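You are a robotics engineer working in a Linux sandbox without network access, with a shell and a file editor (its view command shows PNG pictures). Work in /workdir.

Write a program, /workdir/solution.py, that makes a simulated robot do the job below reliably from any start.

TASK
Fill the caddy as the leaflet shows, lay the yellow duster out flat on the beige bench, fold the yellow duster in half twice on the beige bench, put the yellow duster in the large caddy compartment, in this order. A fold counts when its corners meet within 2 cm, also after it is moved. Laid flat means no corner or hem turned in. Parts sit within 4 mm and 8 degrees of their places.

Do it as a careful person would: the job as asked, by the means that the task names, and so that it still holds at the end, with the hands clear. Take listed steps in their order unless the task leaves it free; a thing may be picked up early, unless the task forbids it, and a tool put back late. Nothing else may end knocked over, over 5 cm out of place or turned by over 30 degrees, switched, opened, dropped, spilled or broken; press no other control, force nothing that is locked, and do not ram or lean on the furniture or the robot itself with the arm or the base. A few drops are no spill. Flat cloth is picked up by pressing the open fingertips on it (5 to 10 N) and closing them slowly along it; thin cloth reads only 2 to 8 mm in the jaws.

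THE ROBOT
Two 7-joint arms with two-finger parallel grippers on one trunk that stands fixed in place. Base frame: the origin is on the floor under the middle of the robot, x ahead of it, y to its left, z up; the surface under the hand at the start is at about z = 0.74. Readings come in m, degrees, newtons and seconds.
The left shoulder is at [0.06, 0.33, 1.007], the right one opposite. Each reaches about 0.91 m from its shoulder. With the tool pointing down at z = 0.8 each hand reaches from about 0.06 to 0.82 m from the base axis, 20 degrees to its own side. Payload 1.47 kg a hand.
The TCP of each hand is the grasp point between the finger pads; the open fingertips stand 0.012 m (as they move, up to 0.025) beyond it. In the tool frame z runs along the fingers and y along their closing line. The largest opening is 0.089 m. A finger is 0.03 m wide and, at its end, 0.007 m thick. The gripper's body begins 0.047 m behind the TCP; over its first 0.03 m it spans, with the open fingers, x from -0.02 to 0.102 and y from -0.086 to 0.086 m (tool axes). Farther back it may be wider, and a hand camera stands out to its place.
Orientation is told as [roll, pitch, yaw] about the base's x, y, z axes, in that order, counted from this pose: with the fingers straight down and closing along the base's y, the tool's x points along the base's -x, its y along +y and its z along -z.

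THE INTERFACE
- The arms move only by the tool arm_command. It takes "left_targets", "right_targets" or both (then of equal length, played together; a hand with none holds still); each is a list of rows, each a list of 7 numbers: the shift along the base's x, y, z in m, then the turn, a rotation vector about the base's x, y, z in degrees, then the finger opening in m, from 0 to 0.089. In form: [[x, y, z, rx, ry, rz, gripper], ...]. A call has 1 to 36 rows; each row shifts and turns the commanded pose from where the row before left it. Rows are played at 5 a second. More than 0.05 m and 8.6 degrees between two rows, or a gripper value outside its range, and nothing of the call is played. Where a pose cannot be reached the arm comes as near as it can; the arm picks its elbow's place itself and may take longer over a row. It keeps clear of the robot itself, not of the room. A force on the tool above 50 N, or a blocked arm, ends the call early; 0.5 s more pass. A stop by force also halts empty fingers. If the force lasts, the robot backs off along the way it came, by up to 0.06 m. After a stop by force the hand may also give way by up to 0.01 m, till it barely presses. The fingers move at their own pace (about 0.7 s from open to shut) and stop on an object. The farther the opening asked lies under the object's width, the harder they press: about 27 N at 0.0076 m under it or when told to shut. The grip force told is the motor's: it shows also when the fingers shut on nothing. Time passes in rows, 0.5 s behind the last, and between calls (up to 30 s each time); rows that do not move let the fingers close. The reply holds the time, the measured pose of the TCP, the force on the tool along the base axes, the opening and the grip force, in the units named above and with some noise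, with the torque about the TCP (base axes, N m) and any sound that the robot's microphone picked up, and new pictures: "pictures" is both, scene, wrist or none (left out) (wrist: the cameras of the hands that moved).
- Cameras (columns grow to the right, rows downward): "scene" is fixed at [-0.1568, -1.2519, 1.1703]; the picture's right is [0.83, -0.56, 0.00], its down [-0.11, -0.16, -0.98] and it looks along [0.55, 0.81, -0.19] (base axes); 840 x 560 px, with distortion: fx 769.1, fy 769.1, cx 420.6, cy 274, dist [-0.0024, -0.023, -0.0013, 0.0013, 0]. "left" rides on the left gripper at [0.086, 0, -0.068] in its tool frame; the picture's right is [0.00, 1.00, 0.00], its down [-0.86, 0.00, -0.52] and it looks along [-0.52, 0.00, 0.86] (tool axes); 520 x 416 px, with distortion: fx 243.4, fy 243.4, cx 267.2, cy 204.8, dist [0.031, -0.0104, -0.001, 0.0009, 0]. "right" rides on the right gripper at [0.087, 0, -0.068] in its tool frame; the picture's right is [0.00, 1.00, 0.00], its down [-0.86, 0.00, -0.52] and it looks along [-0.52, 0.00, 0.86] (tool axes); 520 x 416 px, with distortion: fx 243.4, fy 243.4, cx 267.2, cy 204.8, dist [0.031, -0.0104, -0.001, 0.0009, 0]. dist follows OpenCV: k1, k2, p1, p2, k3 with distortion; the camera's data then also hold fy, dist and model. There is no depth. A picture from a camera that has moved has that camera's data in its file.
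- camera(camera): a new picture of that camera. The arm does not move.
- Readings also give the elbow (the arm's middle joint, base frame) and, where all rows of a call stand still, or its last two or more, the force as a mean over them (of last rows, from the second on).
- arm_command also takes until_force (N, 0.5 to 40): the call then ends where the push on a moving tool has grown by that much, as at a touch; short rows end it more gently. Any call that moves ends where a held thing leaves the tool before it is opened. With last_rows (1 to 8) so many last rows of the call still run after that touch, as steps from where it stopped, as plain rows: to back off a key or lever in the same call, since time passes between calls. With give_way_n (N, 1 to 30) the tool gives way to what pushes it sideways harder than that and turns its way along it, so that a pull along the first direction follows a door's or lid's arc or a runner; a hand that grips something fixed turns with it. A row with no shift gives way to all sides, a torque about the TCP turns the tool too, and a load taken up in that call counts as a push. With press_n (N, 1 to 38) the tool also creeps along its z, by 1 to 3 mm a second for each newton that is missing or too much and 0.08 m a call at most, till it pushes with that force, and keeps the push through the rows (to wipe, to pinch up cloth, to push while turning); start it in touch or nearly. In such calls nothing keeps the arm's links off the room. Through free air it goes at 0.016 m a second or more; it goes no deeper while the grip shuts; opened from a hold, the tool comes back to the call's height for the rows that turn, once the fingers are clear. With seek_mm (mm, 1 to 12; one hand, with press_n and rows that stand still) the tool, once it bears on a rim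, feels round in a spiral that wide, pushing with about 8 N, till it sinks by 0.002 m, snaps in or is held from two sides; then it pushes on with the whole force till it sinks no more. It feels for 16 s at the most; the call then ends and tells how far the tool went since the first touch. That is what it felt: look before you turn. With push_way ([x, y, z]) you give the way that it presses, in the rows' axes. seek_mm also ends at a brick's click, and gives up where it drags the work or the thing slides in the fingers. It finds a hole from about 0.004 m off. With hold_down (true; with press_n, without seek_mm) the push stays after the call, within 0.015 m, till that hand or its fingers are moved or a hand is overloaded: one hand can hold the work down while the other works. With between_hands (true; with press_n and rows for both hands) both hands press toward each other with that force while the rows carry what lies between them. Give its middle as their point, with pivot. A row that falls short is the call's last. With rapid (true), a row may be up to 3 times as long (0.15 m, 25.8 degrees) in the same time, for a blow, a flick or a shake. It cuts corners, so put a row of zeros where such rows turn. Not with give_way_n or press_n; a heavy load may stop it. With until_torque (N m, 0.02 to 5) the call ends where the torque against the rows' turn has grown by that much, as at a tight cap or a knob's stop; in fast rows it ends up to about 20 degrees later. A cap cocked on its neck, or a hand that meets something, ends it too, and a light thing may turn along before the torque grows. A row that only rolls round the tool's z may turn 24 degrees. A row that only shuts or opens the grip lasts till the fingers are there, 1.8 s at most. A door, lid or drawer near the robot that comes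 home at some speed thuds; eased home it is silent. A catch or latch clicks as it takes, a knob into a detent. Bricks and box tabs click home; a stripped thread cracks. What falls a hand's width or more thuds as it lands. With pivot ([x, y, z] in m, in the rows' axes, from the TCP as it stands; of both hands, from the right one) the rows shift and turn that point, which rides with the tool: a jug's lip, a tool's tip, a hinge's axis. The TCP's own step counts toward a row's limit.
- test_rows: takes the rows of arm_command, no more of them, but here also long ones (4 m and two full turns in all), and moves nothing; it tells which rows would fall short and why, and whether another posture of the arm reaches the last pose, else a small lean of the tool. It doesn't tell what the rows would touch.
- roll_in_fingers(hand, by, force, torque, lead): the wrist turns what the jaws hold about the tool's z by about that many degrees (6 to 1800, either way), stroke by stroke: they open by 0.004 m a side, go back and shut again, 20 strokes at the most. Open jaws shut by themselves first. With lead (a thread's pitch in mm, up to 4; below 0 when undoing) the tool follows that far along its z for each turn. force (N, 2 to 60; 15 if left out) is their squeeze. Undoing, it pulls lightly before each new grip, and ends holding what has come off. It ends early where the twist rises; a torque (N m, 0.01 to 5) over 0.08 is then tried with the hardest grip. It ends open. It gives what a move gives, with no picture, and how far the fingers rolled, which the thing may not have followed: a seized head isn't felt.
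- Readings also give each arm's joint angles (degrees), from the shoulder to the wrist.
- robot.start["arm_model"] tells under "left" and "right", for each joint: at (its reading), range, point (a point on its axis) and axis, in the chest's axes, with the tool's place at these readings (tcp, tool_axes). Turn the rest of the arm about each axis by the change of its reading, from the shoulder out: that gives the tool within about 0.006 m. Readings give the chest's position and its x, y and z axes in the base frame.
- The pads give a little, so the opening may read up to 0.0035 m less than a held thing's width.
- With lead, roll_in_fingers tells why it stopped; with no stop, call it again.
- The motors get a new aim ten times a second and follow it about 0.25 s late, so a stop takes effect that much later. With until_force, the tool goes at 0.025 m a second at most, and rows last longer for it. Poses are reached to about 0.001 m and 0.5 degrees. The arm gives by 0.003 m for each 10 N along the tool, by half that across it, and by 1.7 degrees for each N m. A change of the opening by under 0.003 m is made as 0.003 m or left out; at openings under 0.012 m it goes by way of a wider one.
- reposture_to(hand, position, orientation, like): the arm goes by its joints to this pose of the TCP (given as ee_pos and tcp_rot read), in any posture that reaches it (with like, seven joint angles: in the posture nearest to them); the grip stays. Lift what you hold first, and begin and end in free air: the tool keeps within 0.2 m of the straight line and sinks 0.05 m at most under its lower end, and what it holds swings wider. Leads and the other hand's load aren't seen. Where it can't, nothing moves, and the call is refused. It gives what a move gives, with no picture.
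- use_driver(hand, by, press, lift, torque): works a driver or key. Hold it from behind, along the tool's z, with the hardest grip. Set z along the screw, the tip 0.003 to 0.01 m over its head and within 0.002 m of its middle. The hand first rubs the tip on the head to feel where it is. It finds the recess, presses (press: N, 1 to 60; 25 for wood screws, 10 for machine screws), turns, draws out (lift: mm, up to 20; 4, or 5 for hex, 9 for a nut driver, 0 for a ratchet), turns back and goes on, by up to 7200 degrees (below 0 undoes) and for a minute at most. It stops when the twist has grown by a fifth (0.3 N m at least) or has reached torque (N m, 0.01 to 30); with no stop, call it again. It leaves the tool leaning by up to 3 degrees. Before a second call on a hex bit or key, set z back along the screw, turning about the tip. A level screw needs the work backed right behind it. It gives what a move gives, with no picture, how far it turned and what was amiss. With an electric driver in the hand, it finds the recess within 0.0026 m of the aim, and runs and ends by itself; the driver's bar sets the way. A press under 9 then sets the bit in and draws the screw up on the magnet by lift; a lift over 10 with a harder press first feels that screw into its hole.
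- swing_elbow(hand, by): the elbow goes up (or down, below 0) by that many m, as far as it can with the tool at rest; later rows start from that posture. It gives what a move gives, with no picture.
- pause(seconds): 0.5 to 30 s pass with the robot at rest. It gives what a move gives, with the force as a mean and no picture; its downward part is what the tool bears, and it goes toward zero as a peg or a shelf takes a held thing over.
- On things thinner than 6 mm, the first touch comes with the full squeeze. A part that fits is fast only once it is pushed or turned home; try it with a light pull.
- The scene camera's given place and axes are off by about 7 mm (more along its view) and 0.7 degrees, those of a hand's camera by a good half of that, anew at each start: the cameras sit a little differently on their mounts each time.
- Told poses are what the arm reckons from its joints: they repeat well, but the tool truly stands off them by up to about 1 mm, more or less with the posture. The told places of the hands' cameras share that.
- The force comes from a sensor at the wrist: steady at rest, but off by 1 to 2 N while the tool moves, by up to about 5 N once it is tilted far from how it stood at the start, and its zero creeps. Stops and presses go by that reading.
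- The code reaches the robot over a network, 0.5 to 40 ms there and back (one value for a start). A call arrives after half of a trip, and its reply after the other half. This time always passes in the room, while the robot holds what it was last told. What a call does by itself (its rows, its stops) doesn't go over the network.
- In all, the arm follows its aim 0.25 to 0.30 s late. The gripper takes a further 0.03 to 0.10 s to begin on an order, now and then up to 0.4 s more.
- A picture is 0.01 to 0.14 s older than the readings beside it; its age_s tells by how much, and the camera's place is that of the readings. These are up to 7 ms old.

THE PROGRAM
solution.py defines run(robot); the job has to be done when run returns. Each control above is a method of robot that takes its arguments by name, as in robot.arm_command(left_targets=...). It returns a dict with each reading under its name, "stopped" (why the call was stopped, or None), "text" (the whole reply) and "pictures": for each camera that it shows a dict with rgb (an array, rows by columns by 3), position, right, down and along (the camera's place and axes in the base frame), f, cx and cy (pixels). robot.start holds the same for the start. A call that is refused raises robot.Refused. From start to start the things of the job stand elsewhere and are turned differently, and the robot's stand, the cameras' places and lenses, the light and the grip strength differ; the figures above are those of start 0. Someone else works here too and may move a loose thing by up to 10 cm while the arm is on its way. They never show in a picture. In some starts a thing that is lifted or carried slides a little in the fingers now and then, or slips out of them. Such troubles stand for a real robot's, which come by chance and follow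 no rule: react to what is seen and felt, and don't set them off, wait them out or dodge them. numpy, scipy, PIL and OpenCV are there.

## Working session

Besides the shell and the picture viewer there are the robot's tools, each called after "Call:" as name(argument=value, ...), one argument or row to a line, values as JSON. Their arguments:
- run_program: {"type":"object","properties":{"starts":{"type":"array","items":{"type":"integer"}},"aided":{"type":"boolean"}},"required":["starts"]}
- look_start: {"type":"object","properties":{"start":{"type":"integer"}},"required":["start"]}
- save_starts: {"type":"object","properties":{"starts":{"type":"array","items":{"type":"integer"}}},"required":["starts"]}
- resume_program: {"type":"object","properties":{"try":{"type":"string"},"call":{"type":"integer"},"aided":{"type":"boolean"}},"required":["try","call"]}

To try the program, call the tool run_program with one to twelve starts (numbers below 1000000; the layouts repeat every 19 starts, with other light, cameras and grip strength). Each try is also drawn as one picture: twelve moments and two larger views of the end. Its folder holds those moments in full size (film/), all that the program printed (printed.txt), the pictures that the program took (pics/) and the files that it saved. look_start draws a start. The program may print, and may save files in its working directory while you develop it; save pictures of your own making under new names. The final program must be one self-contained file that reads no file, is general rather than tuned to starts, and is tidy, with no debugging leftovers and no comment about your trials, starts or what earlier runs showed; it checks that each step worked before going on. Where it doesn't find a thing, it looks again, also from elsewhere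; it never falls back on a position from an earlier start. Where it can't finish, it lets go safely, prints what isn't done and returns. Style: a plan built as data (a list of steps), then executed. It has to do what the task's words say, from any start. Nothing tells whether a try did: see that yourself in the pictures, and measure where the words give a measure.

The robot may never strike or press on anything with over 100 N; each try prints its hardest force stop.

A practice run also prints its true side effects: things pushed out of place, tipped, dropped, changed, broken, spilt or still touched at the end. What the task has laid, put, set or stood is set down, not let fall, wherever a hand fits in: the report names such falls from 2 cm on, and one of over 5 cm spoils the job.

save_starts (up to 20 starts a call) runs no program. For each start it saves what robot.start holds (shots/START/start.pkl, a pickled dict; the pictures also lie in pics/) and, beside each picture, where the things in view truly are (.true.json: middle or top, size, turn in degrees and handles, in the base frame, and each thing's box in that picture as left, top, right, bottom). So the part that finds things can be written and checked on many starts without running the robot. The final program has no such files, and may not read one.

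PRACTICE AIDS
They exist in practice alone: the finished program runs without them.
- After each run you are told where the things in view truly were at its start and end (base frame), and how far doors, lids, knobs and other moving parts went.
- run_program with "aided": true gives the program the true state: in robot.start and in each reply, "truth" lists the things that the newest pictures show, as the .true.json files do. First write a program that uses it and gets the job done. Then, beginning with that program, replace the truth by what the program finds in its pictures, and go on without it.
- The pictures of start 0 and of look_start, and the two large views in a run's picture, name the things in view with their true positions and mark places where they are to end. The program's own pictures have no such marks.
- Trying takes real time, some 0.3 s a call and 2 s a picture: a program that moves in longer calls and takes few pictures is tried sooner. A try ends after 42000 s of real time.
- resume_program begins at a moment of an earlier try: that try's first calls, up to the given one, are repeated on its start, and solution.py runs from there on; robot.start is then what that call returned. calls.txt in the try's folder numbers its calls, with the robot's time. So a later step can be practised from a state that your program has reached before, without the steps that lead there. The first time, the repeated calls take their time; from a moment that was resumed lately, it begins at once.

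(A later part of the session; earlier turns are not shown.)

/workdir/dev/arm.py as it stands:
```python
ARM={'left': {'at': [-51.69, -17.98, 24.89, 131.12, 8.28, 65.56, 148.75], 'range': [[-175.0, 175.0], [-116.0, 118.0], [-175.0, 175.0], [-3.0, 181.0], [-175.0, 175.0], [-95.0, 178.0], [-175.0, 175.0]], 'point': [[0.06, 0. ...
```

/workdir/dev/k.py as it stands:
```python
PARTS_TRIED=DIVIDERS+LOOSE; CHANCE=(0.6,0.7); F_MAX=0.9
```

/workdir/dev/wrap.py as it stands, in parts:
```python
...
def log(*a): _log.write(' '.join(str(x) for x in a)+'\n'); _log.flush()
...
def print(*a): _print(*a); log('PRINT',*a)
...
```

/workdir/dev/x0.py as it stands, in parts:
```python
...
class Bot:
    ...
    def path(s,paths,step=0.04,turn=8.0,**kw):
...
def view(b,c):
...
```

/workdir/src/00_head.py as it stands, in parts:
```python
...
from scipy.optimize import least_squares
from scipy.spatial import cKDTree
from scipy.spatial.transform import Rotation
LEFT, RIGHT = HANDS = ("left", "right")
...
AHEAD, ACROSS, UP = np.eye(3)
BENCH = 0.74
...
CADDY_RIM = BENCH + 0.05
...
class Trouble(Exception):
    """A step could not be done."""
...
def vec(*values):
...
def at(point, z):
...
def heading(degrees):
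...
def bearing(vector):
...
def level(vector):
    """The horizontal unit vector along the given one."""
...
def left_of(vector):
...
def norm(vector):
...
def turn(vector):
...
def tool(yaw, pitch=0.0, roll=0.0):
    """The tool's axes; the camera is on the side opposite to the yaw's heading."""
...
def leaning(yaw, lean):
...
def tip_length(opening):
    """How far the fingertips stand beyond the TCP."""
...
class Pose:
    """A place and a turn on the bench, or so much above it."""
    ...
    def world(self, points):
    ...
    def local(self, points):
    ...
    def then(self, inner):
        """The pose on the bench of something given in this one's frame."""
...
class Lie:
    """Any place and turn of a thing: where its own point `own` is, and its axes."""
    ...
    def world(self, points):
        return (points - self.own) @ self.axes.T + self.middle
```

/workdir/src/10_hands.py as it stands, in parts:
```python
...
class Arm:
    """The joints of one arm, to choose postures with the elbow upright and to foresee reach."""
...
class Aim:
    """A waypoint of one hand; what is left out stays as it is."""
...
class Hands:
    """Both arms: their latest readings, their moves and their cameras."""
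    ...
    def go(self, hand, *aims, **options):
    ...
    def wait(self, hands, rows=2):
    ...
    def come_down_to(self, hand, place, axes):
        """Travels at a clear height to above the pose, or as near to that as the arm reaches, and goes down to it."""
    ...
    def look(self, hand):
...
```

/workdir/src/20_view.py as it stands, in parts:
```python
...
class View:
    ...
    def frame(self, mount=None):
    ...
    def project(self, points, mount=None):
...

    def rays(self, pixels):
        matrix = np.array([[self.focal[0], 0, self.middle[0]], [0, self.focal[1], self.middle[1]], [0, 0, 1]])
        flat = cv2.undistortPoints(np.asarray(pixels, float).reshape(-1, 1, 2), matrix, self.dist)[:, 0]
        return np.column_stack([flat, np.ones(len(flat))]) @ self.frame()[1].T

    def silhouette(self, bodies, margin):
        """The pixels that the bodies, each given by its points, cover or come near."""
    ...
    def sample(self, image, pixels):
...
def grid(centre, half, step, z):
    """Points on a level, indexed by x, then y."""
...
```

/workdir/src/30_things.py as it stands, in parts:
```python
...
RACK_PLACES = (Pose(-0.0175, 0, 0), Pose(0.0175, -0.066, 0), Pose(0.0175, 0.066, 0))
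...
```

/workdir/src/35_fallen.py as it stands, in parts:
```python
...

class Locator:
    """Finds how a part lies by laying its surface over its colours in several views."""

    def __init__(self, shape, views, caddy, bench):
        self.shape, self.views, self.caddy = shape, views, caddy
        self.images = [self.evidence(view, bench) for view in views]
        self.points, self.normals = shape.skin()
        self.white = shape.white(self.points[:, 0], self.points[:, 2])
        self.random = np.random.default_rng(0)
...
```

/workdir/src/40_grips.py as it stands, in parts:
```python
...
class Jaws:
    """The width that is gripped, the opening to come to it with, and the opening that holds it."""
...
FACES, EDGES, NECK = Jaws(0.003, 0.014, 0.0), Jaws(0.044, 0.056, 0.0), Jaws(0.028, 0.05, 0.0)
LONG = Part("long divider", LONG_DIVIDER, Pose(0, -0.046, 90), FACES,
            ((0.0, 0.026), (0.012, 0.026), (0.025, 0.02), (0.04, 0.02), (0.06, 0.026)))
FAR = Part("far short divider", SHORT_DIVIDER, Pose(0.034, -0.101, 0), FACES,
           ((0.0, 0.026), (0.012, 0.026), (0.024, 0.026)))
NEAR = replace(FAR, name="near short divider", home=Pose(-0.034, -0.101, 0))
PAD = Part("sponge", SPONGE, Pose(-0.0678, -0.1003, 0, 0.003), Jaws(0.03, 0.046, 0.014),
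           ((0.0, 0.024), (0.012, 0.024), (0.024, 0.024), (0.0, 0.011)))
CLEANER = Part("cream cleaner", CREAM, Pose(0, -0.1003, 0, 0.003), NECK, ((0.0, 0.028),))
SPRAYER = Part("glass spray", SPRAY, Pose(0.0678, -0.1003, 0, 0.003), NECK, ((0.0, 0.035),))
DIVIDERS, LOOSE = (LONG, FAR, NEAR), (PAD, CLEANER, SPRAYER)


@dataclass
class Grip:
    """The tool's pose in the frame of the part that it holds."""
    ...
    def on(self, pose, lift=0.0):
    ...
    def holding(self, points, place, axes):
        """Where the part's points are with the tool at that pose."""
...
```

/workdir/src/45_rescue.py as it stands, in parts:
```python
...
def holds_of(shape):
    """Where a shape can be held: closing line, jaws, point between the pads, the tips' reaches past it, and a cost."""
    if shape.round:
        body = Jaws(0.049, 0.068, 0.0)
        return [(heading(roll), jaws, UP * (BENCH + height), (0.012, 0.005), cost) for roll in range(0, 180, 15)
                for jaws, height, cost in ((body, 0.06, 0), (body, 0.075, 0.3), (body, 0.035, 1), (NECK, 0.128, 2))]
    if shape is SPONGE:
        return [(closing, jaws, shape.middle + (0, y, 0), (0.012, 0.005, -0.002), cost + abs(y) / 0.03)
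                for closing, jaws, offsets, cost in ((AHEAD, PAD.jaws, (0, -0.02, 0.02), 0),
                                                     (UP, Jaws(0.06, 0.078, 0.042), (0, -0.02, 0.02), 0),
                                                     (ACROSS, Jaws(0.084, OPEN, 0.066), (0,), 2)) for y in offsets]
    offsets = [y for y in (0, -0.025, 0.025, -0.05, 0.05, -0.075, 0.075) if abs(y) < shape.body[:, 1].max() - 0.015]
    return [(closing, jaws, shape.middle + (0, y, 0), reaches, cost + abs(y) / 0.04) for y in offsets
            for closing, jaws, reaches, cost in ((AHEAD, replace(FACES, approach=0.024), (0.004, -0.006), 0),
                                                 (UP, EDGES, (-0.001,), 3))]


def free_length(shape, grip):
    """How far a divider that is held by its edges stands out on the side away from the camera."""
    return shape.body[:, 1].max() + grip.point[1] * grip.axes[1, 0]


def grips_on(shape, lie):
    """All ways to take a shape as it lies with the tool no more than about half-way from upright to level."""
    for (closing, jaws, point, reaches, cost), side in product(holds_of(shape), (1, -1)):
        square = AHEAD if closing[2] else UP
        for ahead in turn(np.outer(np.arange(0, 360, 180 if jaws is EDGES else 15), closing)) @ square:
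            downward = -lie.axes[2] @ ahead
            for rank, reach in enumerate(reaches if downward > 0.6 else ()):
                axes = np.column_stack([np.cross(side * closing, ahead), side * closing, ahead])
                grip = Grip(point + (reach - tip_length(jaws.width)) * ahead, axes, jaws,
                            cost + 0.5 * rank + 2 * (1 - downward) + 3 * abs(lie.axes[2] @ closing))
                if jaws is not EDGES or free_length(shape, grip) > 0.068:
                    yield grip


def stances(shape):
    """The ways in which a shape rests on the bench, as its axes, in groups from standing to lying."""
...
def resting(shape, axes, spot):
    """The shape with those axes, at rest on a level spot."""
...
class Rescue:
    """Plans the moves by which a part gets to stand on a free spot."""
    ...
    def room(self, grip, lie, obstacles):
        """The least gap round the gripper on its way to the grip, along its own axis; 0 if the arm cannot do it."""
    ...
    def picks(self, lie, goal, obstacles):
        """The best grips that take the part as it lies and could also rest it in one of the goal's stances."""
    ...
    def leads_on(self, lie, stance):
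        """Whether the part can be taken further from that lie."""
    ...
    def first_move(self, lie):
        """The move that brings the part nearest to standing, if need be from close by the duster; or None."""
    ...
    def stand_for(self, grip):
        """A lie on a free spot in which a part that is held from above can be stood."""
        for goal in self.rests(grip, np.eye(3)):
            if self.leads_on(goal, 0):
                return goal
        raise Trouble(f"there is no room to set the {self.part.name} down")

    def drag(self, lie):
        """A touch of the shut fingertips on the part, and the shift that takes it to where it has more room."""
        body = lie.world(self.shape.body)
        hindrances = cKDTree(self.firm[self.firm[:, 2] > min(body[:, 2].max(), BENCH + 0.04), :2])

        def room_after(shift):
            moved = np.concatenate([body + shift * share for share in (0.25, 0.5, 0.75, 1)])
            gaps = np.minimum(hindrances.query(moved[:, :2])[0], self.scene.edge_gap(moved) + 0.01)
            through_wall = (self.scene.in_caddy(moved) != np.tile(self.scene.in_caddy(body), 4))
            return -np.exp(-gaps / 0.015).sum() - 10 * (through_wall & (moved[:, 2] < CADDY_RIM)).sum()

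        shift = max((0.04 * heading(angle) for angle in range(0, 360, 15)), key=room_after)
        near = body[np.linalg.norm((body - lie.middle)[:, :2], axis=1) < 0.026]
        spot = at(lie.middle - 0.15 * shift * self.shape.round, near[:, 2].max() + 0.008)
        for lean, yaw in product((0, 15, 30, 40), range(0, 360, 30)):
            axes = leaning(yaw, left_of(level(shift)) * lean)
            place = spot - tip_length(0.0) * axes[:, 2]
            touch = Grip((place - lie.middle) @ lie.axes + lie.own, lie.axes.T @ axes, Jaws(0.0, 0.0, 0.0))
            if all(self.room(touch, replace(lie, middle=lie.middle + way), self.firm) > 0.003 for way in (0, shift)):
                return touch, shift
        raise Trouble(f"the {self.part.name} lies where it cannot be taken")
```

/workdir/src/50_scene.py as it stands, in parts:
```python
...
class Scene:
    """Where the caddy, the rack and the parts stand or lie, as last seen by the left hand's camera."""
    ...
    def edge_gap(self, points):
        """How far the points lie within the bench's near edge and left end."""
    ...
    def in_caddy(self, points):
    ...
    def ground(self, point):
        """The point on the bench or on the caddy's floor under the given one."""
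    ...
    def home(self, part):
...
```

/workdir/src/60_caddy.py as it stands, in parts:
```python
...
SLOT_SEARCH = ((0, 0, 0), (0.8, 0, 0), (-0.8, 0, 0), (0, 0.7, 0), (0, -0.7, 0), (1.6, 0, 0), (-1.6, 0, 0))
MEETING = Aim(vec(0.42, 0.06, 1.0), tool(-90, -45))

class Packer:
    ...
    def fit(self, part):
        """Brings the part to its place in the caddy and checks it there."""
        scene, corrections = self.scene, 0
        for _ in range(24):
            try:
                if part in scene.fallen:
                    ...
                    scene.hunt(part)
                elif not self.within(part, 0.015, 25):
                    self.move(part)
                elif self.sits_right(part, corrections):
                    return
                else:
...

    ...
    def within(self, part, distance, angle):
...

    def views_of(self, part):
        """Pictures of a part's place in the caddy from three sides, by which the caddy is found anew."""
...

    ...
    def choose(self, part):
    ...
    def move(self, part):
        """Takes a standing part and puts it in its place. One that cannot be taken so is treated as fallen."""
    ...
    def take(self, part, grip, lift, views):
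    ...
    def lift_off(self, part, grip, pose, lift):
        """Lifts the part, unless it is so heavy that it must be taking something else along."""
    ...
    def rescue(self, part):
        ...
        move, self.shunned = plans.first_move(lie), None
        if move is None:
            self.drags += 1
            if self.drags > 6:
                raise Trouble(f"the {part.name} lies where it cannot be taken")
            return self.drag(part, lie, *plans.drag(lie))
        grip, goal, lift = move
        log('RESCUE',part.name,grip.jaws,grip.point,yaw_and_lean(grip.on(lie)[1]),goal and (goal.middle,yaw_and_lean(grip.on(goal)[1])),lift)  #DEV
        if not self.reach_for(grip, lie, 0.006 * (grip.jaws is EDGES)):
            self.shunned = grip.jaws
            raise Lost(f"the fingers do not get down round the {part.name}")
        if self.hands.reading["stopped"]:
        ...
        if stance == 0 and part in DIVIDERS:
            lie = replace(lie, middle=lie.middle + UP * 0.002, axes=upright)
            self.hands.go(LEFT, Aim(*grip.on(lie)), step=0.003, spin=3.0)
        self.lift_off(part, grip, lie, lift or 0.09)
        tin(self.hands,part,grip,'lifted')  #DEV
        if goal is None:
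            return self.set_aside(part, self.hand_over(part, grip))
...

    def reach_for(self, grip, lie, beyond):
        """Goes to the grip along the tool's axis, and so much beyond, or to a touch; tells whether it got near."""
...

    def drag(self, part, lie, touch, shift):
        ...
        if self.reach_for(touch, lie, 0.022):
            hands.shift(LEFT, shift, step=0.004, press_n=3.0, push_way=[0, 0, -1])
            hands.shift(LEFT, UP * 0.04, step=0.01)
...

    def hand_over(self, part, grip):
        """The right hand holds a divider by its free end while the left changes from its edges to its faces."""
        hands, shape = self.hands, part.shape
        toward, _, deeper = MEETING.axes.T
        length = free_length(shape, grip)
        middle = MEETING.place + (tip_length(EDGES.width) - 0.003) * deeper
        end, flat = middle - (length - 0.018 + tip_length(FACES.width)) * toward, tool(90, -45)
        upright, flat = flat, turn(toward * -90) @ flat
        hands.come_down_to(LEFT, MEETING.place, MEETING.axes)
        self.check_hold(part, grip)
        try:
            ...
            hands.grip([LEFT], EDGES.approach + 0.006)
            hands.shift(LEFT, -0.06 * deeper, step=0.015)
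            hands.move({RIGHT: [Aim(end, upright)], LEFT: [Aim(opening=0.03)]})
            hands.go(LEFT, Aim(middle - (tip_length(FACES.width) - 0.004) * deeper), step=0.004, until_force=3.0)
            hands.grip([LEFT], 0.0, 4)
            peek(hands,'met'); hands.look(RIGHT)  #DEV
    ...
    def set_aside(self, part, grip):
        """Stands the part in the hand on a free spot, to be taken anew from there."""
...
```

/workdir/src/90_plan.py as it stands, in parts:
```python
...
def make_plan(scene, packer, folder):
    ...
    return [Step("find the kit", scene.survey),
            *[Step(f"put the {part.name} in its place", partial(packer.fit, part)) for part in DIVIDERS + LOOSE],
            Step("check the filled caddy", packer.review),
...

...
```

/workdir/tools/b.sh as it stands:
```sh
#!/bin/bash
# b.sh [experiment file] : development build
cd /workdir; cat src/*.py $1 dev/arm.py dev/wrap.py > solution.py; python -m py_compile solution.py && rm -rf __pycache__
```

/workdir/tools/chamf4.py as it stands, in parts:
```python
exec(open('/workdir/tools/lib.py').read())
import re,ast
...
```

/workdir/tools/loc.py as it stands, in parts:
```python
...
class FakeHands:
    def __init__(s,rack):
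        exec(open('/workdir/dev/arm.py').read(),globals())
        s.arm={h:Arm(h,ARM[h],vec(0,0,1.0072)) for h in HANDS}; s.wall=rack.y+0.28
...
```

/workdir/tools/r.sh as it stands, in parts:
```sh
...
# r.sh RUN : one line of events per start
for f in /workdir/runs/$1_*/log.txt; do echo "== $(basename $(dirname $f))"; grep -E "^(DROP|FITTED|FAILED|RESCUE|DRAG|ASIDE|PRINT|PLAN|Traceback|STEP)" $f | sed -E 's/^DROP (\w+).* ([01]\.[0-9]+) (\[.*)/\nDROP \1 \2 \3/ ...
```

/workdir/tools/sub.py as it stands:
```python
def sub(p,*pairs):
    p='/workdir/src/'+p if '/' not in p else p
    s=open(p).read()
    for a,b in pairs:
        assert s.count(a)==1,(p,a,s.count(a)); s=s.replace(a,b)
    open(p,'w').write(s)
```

View /workdir/viz/m.png

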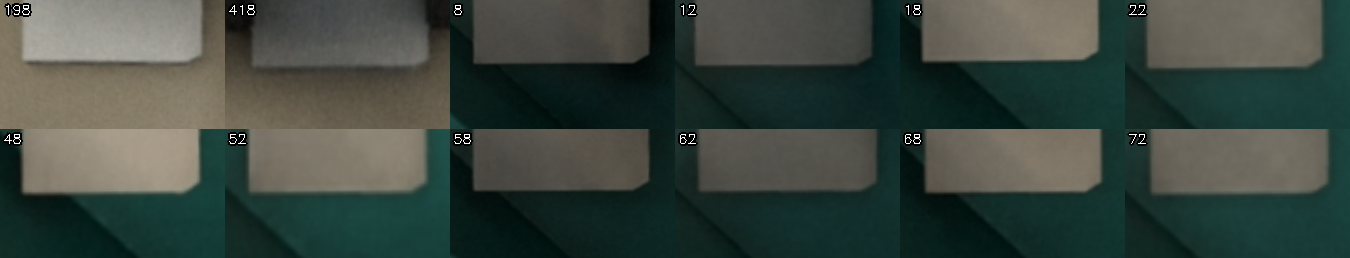

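```bash
cd /workdir && cp -r src src_ctx11 && cat > /tmp/e1.py <<'EOF'
import sys; sys.path.insert(0,'tools')
from sub import sub
sub('00_head.py',("from scipy.spatial import cKDTree","from scipy.spatial import ConvexHull, cKDTree"))
sub('20_view.py',('''    def rays(self, pixels):
        matrix = np.array([[self.focal[0], 0, self.middle[0]], [0, self.focal[1], self.middle[1]], [0, 0, 1]])
        flat = cv2.undistortPoints(np.asarray(pixels, float).reshape(-1, 1, 2), matrix, self.dist)[:, 0]
        return np.column_stack([flat, np.ones(len(flat))]) @ self.frame()[1].T

''',''))
sub('35_fallen.py',('''class Locator:''','''def cut_side(view, patch):
    """Whether a divider's end, on a patch of points 0.25 mm apart, has its last (1) or first (-1) corner cut off."""
    colours = np.moveaxis(np.log(view.sample(view.rgb, view.project(patch)) + 10), 2, 0)
    edges = np.float32(sum(ndimage.gaussian_gradient_magnitude(colour, 1.5) for colour in colours))
    corners = np.int32([(4, 0), (4, 56), (164, 56), (180, 48), (180, 0)])
    outline = cv2.polylines(np.zeros((61, 185), np.float32), [corners], False, 1)
    last, first = (cv2.matchTemplate(edges, one, cv2.TM_CCORR).max() for one in (outline, outline[:, ::-1]))
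    log('CUT',round(float((last-first)/(last+first)*100),1))  #DEV
    return 1 if last > first else -1


class Locator:'''))
sub('40_grips.py',('''DIVIDERS, LOOSE = (LONG, FAR, NEAR), (PAD, CLEANER, SPRAYER)
''','''DIVIDERS, LOOSE = (LONG, FAR, NEAR), (PAD, CLEANER, SPRAYER)
KIT = DIVIDERS + LOOSE
'''))
sub('90_plan.py',("for part in DIVIDERS + LOOSE]","for part in KIT]"))
sub('45_rescue.py',("(UP, EDGES, (-0.001,), 3)","(UP, EDGES, (-0.004,), 3)"),
('''def free_length(shape, grip):
    """How far a divider that is held by its edges stands out on the side away from the camera."""
    return shape.body[:, 1].max() + grip.point[1] * grip.axes[1, 0]
''','''def overhangs(shape, grip):
    """How far a divider that is held by its edges stands out toward the camera, and on the other side."""
    tips = grip.point + tip_length(EDGES.width) * grip.axes[:, 2]
    return shape.body[:, 1].max() + vec(-1, 1) * tips[1] * np.sign(grip.axes[1, 0])
'''),
('''    """All ways to take a shape as it lies with the tool no more than about half-way from upright to level."""
''','''    """All ways to take a shape as it lies with the tool no more than about half-way from upright to level.

    A divider's edges are taken with the corners of the fingertips, its one end in view and the other one free."""
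'''),
("np.arange(0, 360, 180 if jaws is EDGES else 15)","(15, 165, 195, 345) if jaws is EDGES else range(0, 360, 15)"),
("if jaws is not EDGES or free_length(shape, grip) > 0.068:","if jaws is not EDGES or overhangs(shape, grip)[0] < 0.08 and overhangs(shape, grip)[1] > 0.068:"),
("            if self.leads_on(goal, 0):\n                return goal","            if not self.scene.in_caddy(goal.middle) and self.leads_on(goal, 0):\n                return goal"))
s=open('src/45_rescue.py').read()
s=s[:s.index("    def drag(self, lie):")]+'''    def clear_shifts(self, lie):
        """The shifts along which the part runs no further into anything than it is now, the short ones first."""
        body = lie.world(self.shape.body)
        sides = ConvexHull(body[:, :2]).equations
        outside = self.firm[self.firm[:, 2] > body[:, 2].min() + 0.002, :2] @ sides[:, :2].T + sides[:, 2]

        def gap(shift):
            return min((outside - sides[:, :2] @ shift[:2]).max(1).min(), self.scene.edge_gap(body + shift).min())

        ways = [heading(bearing(lie.axes[:, 2 if self.shape.round else 1]) + angle) for angle in range(0, 360, 15)]
        least, shifts = min(gap(0 * UP) - 0.001, 0.003), []
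        for length in np.arange(0.008, 0.13, 0.008):
            ways = [way for way in ways if gap(way * length) > least]
            shifts += [way * length for way in ways]
        return shifts

    def drag_by(self, lie, shifts):
        """The first of the shifts by which the shut fingertips can draw the part along, with their touch; or None."""
        body = lie.world(self.shape.body)
        top = body[np.linalg.norm((body - lie.middle)[:, :2], axis=1) < 0.026, 2].max()
        for shift in shifts:
            spot = at(lie.middle - 0.006 * level(shift) * self.shape.round, top + 0.008)
            for lean, yaw in product((0, 15, 30, 40), range(0, 360, 30)):
                axes = leaning(yaw, left_of(level(shift)) * lean)
                place = spot - tip_length(0.0) * axes[:, 2]
                touch = Grip((place - lie.middle) @ lie.axes + lie.own, lie.axes.T @ axes, Jaws(0.0, 0.0, 0.0))
                if all(self.room(touch, lie.shifted(shift * share), self.firm) > 0.003 for share in (0, 1, 0.5)):
                    return touch, shift
        return None

    def freeing_drag(self, lie):
        """The shortest drag to where a divider can be taken, also if it stays a little behind; or None."""
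        def frees(shift):
            return all(self.picks(lie.shifted(shift - short * level(shift)), stances(self.shape)[0], self.firm)
                       for short in (0.0, 0.008))

        return self.drag_by(lie, filter(frees, self.clear_shifts(lie))) if self.part in DIVIDERS else None

    def roomiest_drag(self, lie):
        """A short drag to where the part has more room; or None."""
        body = lie.world(self.shape.body)
        hindrances = cKDTree(self.firm[self.firm[:, 2] > min(body[:, 2].max(), BENCH + 0.04), :2])

        def crowding(shift):
            moved = np.concatenate([body + shift * share for share in (0.25, 0.5, 0.75, 1)])
            gaps = np.minimum(hindrances.query(moved[:, :2])[0], self.scene.edge_gap(moved) + 0.01)
            through_wall = self.scene.in_caddy(moved) != np.tile(self.scene.in_caddy(body), 4)
            return np.exp(-gaps / 0.015).sum() + 10 * (through_wall & (moved[:, 2] < CADDY_RIM)).sum()

        shifts = [shift for shift in self.clear_shifts(lie) if norm(shift) < 0.045]
        return self.drag_by(lie, sorted(shifts, key=crowding)[:8])
'''
open('src/45_rescue.py','w').write(s)
sub('00_head.py',('''        return (points - self.own) @ self.axes.T + self.middle
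''','''        return (points - self.own) @ self.axes.T + self.middle

    def shifted(self, shift):
        return replace(self, middle=self.middle + shift)
'''))
sub('60_caddy.py',("MEETING = Aim(vec(0.42, 0.06, 1.0), tool(-90, -45))","MEETING = Aim(vec(0.42, 0.045, 0.985), tool(-90, -45))"),
('''                elif not self.within(part, 0.015, 25):
                    self.move(part)
''','''                elif not all(map(self.placed, KIT[:KIT.index(part)])):
                    self.fit(next(earlier for earlier in KIT if not self.placed(earlier)))
                elif not self.placed(part):
                    self.move(part)
'''),
('''    def views_of(self, part):''','''    def placed(self, part):
        return part in self.scene.where and self.within(part, 0.015, 25)

    def views_of(self, part):'''),
('''        if move is None:
            self.drags += 1
            if self.drags > 6:
                raise Trouble(f"the {part.name} lies where it cannot be taken")
            return self.drag(part, lie, *plans.drag(lie))
        grip, goal, lift = move
''','''        if move is None:
            return self.make_room(part, lie, plans)
        grip, goal, lift = move
        self.shunned = grip.jaws
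'''),
('''0.006 * (grip.jaws is EDGES)):
            self.shunned = grip.jaws
''','''0.007 * (grip.jaws is EDGES)):
'''),
('''            lie = replace(lie, middle=lie.middle + UP * 0.002, axes=upright)
''','''            lie = replace(lie.shifted(UP * 0.002), axes=upright)
'''),
('''        self.lift_off(part, grip, lie, lift or 0.09)
''','''        self.lift_off(part, grip, lie, lift or 0.09)
        self.shunned = None
'''),
('''    def reach_for(self''','''    def make_room(self, part, lie, plans):
        """Draws a part to where it has more room, or takes out a divider that hems it in."""
        scene, drag = self.scene, plans.freeing_drag(lie)
        hemmed_in = part in DIVIDERS and scene.in_caddy(lie.middle) and scene.caddy.local(lie.middle)[1] < LONG.home.y
        for neighbour in filter(self.placed, DIVIDERS[::-1]) if hemmed_in and not drag else ():
            choice = self.choose(neighbour)
            if choice:
                log('CLEAR',neighbour.name)  #DEV
                self.take(neighbour, choice[0], choice[2], [])
                return self.set_aside(neighbour, choice[0])
        drag, self.drags = drag or plans.roomiest_drag(lie), self.drags + 1
        if drag is None or self.drags > 8:
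            raise Trouble(f"the {part.name} lies where it cannot be taken")
        self.drag(part, lie, *drag)

    def reach_for(self'''),
("press_n=3.0, push_way","press_n=2.0, push_way"),
('''        """The right hand holds a divider by its free end while the left changes from its edges to its faces."""
        hands, shape = self.hands, part.shape
        toward, _, deeper = MEETING.axes.T
        length = free_length(shape, grip)
        middle = MEETING.place + (tip_length(EDGES.width) - 0.003) * deeper
        end, flat = middle - (length - 0.018 + tip_length(FACES.width)) * toward, tool(90, -45)
        upright, flat = flat, turn(toward * -90) @ flat
        hands.come_down_to(LEFT, MEETING.place, MEETING.axes)
''','''        """The right hand takes a divider by its free end and turns it cut corners down; the left takes its faces."""
        hands, shape, square = self.hands, part.shape, np.round(grip.axes)
        (toward, _, deeper), (stub, length) = MEETING.axes.T, overhangs(shape, grip)
        near_end = shape.middle + shape.body[:, 1].max() * square[:, 0]
        patch = grid((0, 0), (0.016, 0.028), 0.00025, 0.0) @ square.T + near_end
        hands.wait([LEFT], 1)
        side = cut_side(hands.look(LEFT), grip.holding(patch, hands.place(LEFT), hands.axes(LEFT)))
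        end = MEETING.place - (length - 0.018 + tip_length(FACES.width)) * toward
        flat = turn(toward * -90) @ tool(90, -45)
        hands.come_down_to(LEFT, *grip.on(Lie(MEETING.place, MEETING.axes @ square.T, near_end - stub * square[:, 0])))
'''),
('''            hands.shift(LEFT, -0.06 * deeper, step=0.015)
            hands.move({RIGHT: [Aim(end, upright)], LEFT: [Aim(opening=0.03)]})
            hands.go(LEFT, Aim(middle - (tip_length(FACES.width) - 0.004) * deeper), step=0.004, until_force=3.0)
''','''            hands.shift(LEFT, -0.05 * hands.axes(LEFT)[:, 2], step=0.015)
            faces = MEETING.place - (tip_length(FACES.width) - 0.004) * deeper
            hands.move({RIGHT: [Aim(end, turn(toward * 90 * side) @ flat)],
                        LEFT: [Aim(faces - 0.05 * deeper, MEETING.axes, 0.03)]})
            hands.go(LEFT, Aim(faces), step=0.004, until_force=3.0)
'''))
EOF
python /tmp/e1.py && python tools/names.py; cat tools/resc.py | head -30; grep -h "^DROP.*divider" runs/06[4-7]_*/log.txt | cut -c6-110 | head -50
```

```text
unused []
lines 2369 long []
"""resc.py regex_of_runs regex_of_parts : the rescue planner on the drop data"""
__name__='x'
exec(open('/workdir/tools/loc.py').read())
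def desc(S,lie): p=S.caddy.local(lie.middle)*1000; return f"({p[0]:.0f},{p[1]:.0f},{p[2]-740:.0f}) t{math.degrees(math.acos(np.clip(lie.axes[2,2],-1,1))):.0f}"
for run in sorted(os.listdir('/workdir/runs')):
    if re.search(sys.argv[1],run) and run[:3] in('064','065'):
        for c in drops(run):
            if not re.search(sys.argv[2],c['name']): continue
            S,part,t,others=scene_of(c); views=[mk(r,c['mount']) for r in c['recs']]
            if t['centre'][2]<0.7 or (t['tilt']<3 and part in LOOSE): continue
            f=f"/tmp/lie_{run}_{c['call']}.pkl"
            if not os.path.exists(f): l=S.locate(part,views)[0]; pickle.dump((l.middle,l.axes),open(f,'wb'))
            lie=Lie(*pickle.load(open(f,'rb')),part.shape.middle)
            if norm(lie.middle-t['centre'])>0.02: continue
            lie.middle=np.array(t['centre']); lie.axes=stance_of(part.shape,lie,12 if abs(t['tilt']-90)<2 else 3)[1]
            S.note_cloth(views); t0=time.time(); out=[]; R=Rescue(S.hands,S,part); head=desc(S,lie)
            for _ in range(4):
                m=R.first_move(lie)
                if not m: out.append('STUCK'); break
                g,goal,lift=m
                if goal is None: out.append(f'edges {free_length(part.shape,g):.3f}'); break
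                out.append(f"w{g.jaws.width*1000:.0f} {norm(yaw_and_lean(g.on(lie)[1])[1]):.0f}/{norm(yaw_and_lean(g.on(goal)[1])[1]):.0f} ->{desc(S,goal)} L{lift}"); lie=goal
                if stance_of(part.shape,lie,3)[0]==0: break
            print(run[-3:],c['name'][:6],head,'|',' | '.join(out),f'{time.time()-t0:.0f}s',flush=True)
far short divider 0.22 [0.378 0.245 0.947]
far short divider 0.67 [0.683 0.313 0.958]
long divider 0.43 [0.622 0.389 0.965]
near short divider 0.67 [0.529 0.245 0.958]
near short divider 0.84 [0.675 0.326 0.899]
long divider 0.8 [0.644 0.364 0.921]
near short divider 0.15 [0.529 0.425 0.897]
near short divider 0.67 [0.535 0.359 0.957]
far short divider 0.41 [0.451 0.38  0.965]
long divider 0.82 [0.595 0.364 0.915]
far short divider 0.07 [0.378 0.444 0.837]
long divider 0.48 [0.451 0.346 0.965]
long divider 0.05 [([-165, -33, 25], -90.0, 10)]
far short divider 0.89 [([-130, 32, 25], -90.0, 1), ([34, -100, 26], -88.0, 1)]
near short divider 0.66 [([-34, -98, 37], 92.0, 12), ([35, -101, 26], -88.0, 0)]
far short divider 0.22 [([-134, 71, 25], -90.0, 1), ([-131, -62, 25], -90.0, 10)]
long divider 0.36 [([-111, -15, 21], -90.0, 17)]
far short divider 0.67 [([-175, 62, 25], -90.0, 1), ([34, -101, 26], 90.0, 0)]
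long divider 0.67 [([0, -46, 26], -179.0, 0)]
far short divider 0.54 [([-131, 39, 25], -90.0, 1), ([4, -98, 5], -87.0, 90)]
long divider 0.05 [([-167, -33, 25], -90.0, 0)]
far short divider 0.89 [([-129, 31, 25], -90.0, 1), ([35, -101, 26], -88.0, 0)]
near short divider 0.66 [([-33, -101, 26], 92.0, 0), ([35, -101, 26], -88.0, 0)]
far short divider 0.22 [([-135, 71, 25], -90.0, 1), ([-131, -62, 25], -90.0, 10)]
near short divider 0.69 [([-34, -100, 26], -90.0, 0), ([34, -99, 26], -90.0, 0)]
long divider 0.36 [([-117, -17, 18], -90.0, 37)]
long divider 0.67 [([0, -46, 26], -179.0, 0)]
far short divider 0.54 [([-131, 39, 25], -90.0, 1), ([0, -101, 5], -88.0, 90)]
long divider 0.87 [([0, -45, 29], 1.0, 2)]
long divider 0.47 [([-24, -49, 37], -169.0, 92)]
near short divider 0.4 [([-80, 12, 52], -104.0, 90), ([35, -99, 26], -89.0, 0)]
far short divider 0.35 [([-136, 99, 25], -90.0, 1), ([3, -94, 5], -176.0, 90)]
far short divider 0.49 [([-120, 16, 25], -90.0, 1), ([29, -86, 5], 18.0, 90)]
near short divider 0.63 [([4, -96, 5], 90.0, 90), ([34, -102, 26], 90.0, 0)]
```

```bash
cd /workdir && cat > tools/chain.py <<'EOF'
"""synthetic flat dividers: the chain of planned moves"""
import time
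exec(open('/workdir/tools/lib.py').read())
class FakeHands:
    def __init__(s,rack):
        exec(open('/workdir/dev/arm.py').read(),globals())
        s.arm={h:Arm(h,ARM[h],vec(0,0,1.0072)) for h in HANDS}; s.wall=rack.y+0.28
    wall_gap=Hands.wall_gap; posture=Hands.posture; route=Hands.route
def chain(caddy,rack,part,x,y,yaw):
    S=Scene(FakeHands(rack)); S.caddy,S.rack=caddy,rack
    for k,(p,q) in enumerate(zip(DIVIDERS,RACK_PLACES)):
        if p is not part: S.where[p]=S.home(p) if k<DIVIDERS.index(part) else rack.then(q)
    c=caddy.world((x/1000,y/1000,0)); lie=resting(part.shape,turn(UP*(caddy.yaw+yaw+90))@turn((0,90,0)),S.ground(c)); out=[]; t0=time.time()
    for _ in range(7):
        R=Rescue(S.hands,S,part); m=R.first_move(lie)
        if m: out.append(f"grip{overhangs(part.shape,m[0])[0]*1000:.0f}"); break
        d=R.freeing_drag(lie); tag='F'
        if not d and S.in_caddy(lie.middle) and caddy.local(lie.middle)[1]<LONG.home.y:
            n=[p for p in DIVIDERS[::-1] if p in S.where and S.in_caddy(S.where[p].centre)]
            if n: S.where.pop(n[0]); out.append('-'+n[0].name[:4]); continue
        if not d: d=R.roomiest_drag(lie); tag='R'
        if not d: out.append('STUCK'); break
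        lie=lie.shifted(d[1]); p=caddy.local(lie.middle)*1000; out.append(f"{tag}({p[0]:.0f},{p[1]:.0f})")
    print(part.name[:4],x,y,yaw,'|',*out,f"{time.time()-t0:.0f}s",flush=True)
for caddy,rack in ((Pose(0.6156,0.3517,0.58),Pose(0.4616,0.3592,0)),):
    for a in ((FAR,4,-98,-87),(FAR,0,-101,90),(FAR,66,-100,90),(FAR,76,-100,90),(FAR,3,-94,4),(FAR,29,-86,18),(NEAR,4,-96,90),(NEAR,-66,-100,90),(NEAR,-76,-100,90),(FAR,-70,20,80),(FAR,0,120,0),(FAR,60,0,30),(FAR,-215,0,90),(FAR,0,-180,0),(LONG,-215,-20,90),(LONG,0,-80,0),(LONG,0,0,0),(LONG,0,30,45),(LONG,-70,0,90),(LONG,0,120,0)): chain(caddy,rack,*a)
EOF
python tools/chain.py
```

```text
far  4 -98 -87 | grip25 0s
far  0 -101 90 | grip25 0s
far  66 -100 90 | -long R(66,-60) R(66,-20) R(66,20) F(31,40) grip22 2s
far  76 -100 90 | -long R(64,-79) R(64,-39) R(64,1) F(33,9) grip22 1s
far  3 -94 4 | -long F(-21,-89) grip22 1s
far  29 -86 18 | -long grip25 0s
near 4 -96 90 | -far  grip25 0s
near -66 -100 90 | -far  -long R(-66,-60) R(-66,-20) R(-66,20) F(-34,20) grip22 1s
near -76 -100 90 | -far  -long R(-64,-79) R(-64,-39) R(-64,1) F(-32,1) grip25 1s
far  -70 20 80 | F(-38,14) grip22 0s
far  0 120 0 | F(-10,81) grip25 1s
far  60 0 30 | F(52,31) grip25 0s
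far  -215 0 90 | F(-238,6) grip22 0s
far  0 -180 0 | F(-24,-222) grip25 1s
long -215 -20 90 | F(-238,-14) grip73 1s
long 0 -80 0 | grip26 0s
long 0 0 0 | grip76 0s
long 0 30 45 | grip76 0s
long -70 0 90 | R(-63,-4) R(-63,20) R(-63,12) R(-63,4) R(-63,12) R(-63,4) R(-63,12) 5s
long 0 120 0 | F(0,80) grip76 0s
```

```bash
cd /workdir && sed -i 's/^PARTS_TRIED=DIVIDERS+LOOSE/PARTS_TRIED=DIVIDERS/' dev/k.py && sed -i 's/DRAG|ASIDE/DRAG|CLEAR|CUT|ASIDE/' tools/r.sh && tools/b.sh dev/d.py dev/k.py && python -c "import ast;ast.parse(open('solution.py').read())"
```

```text
(no output)
```

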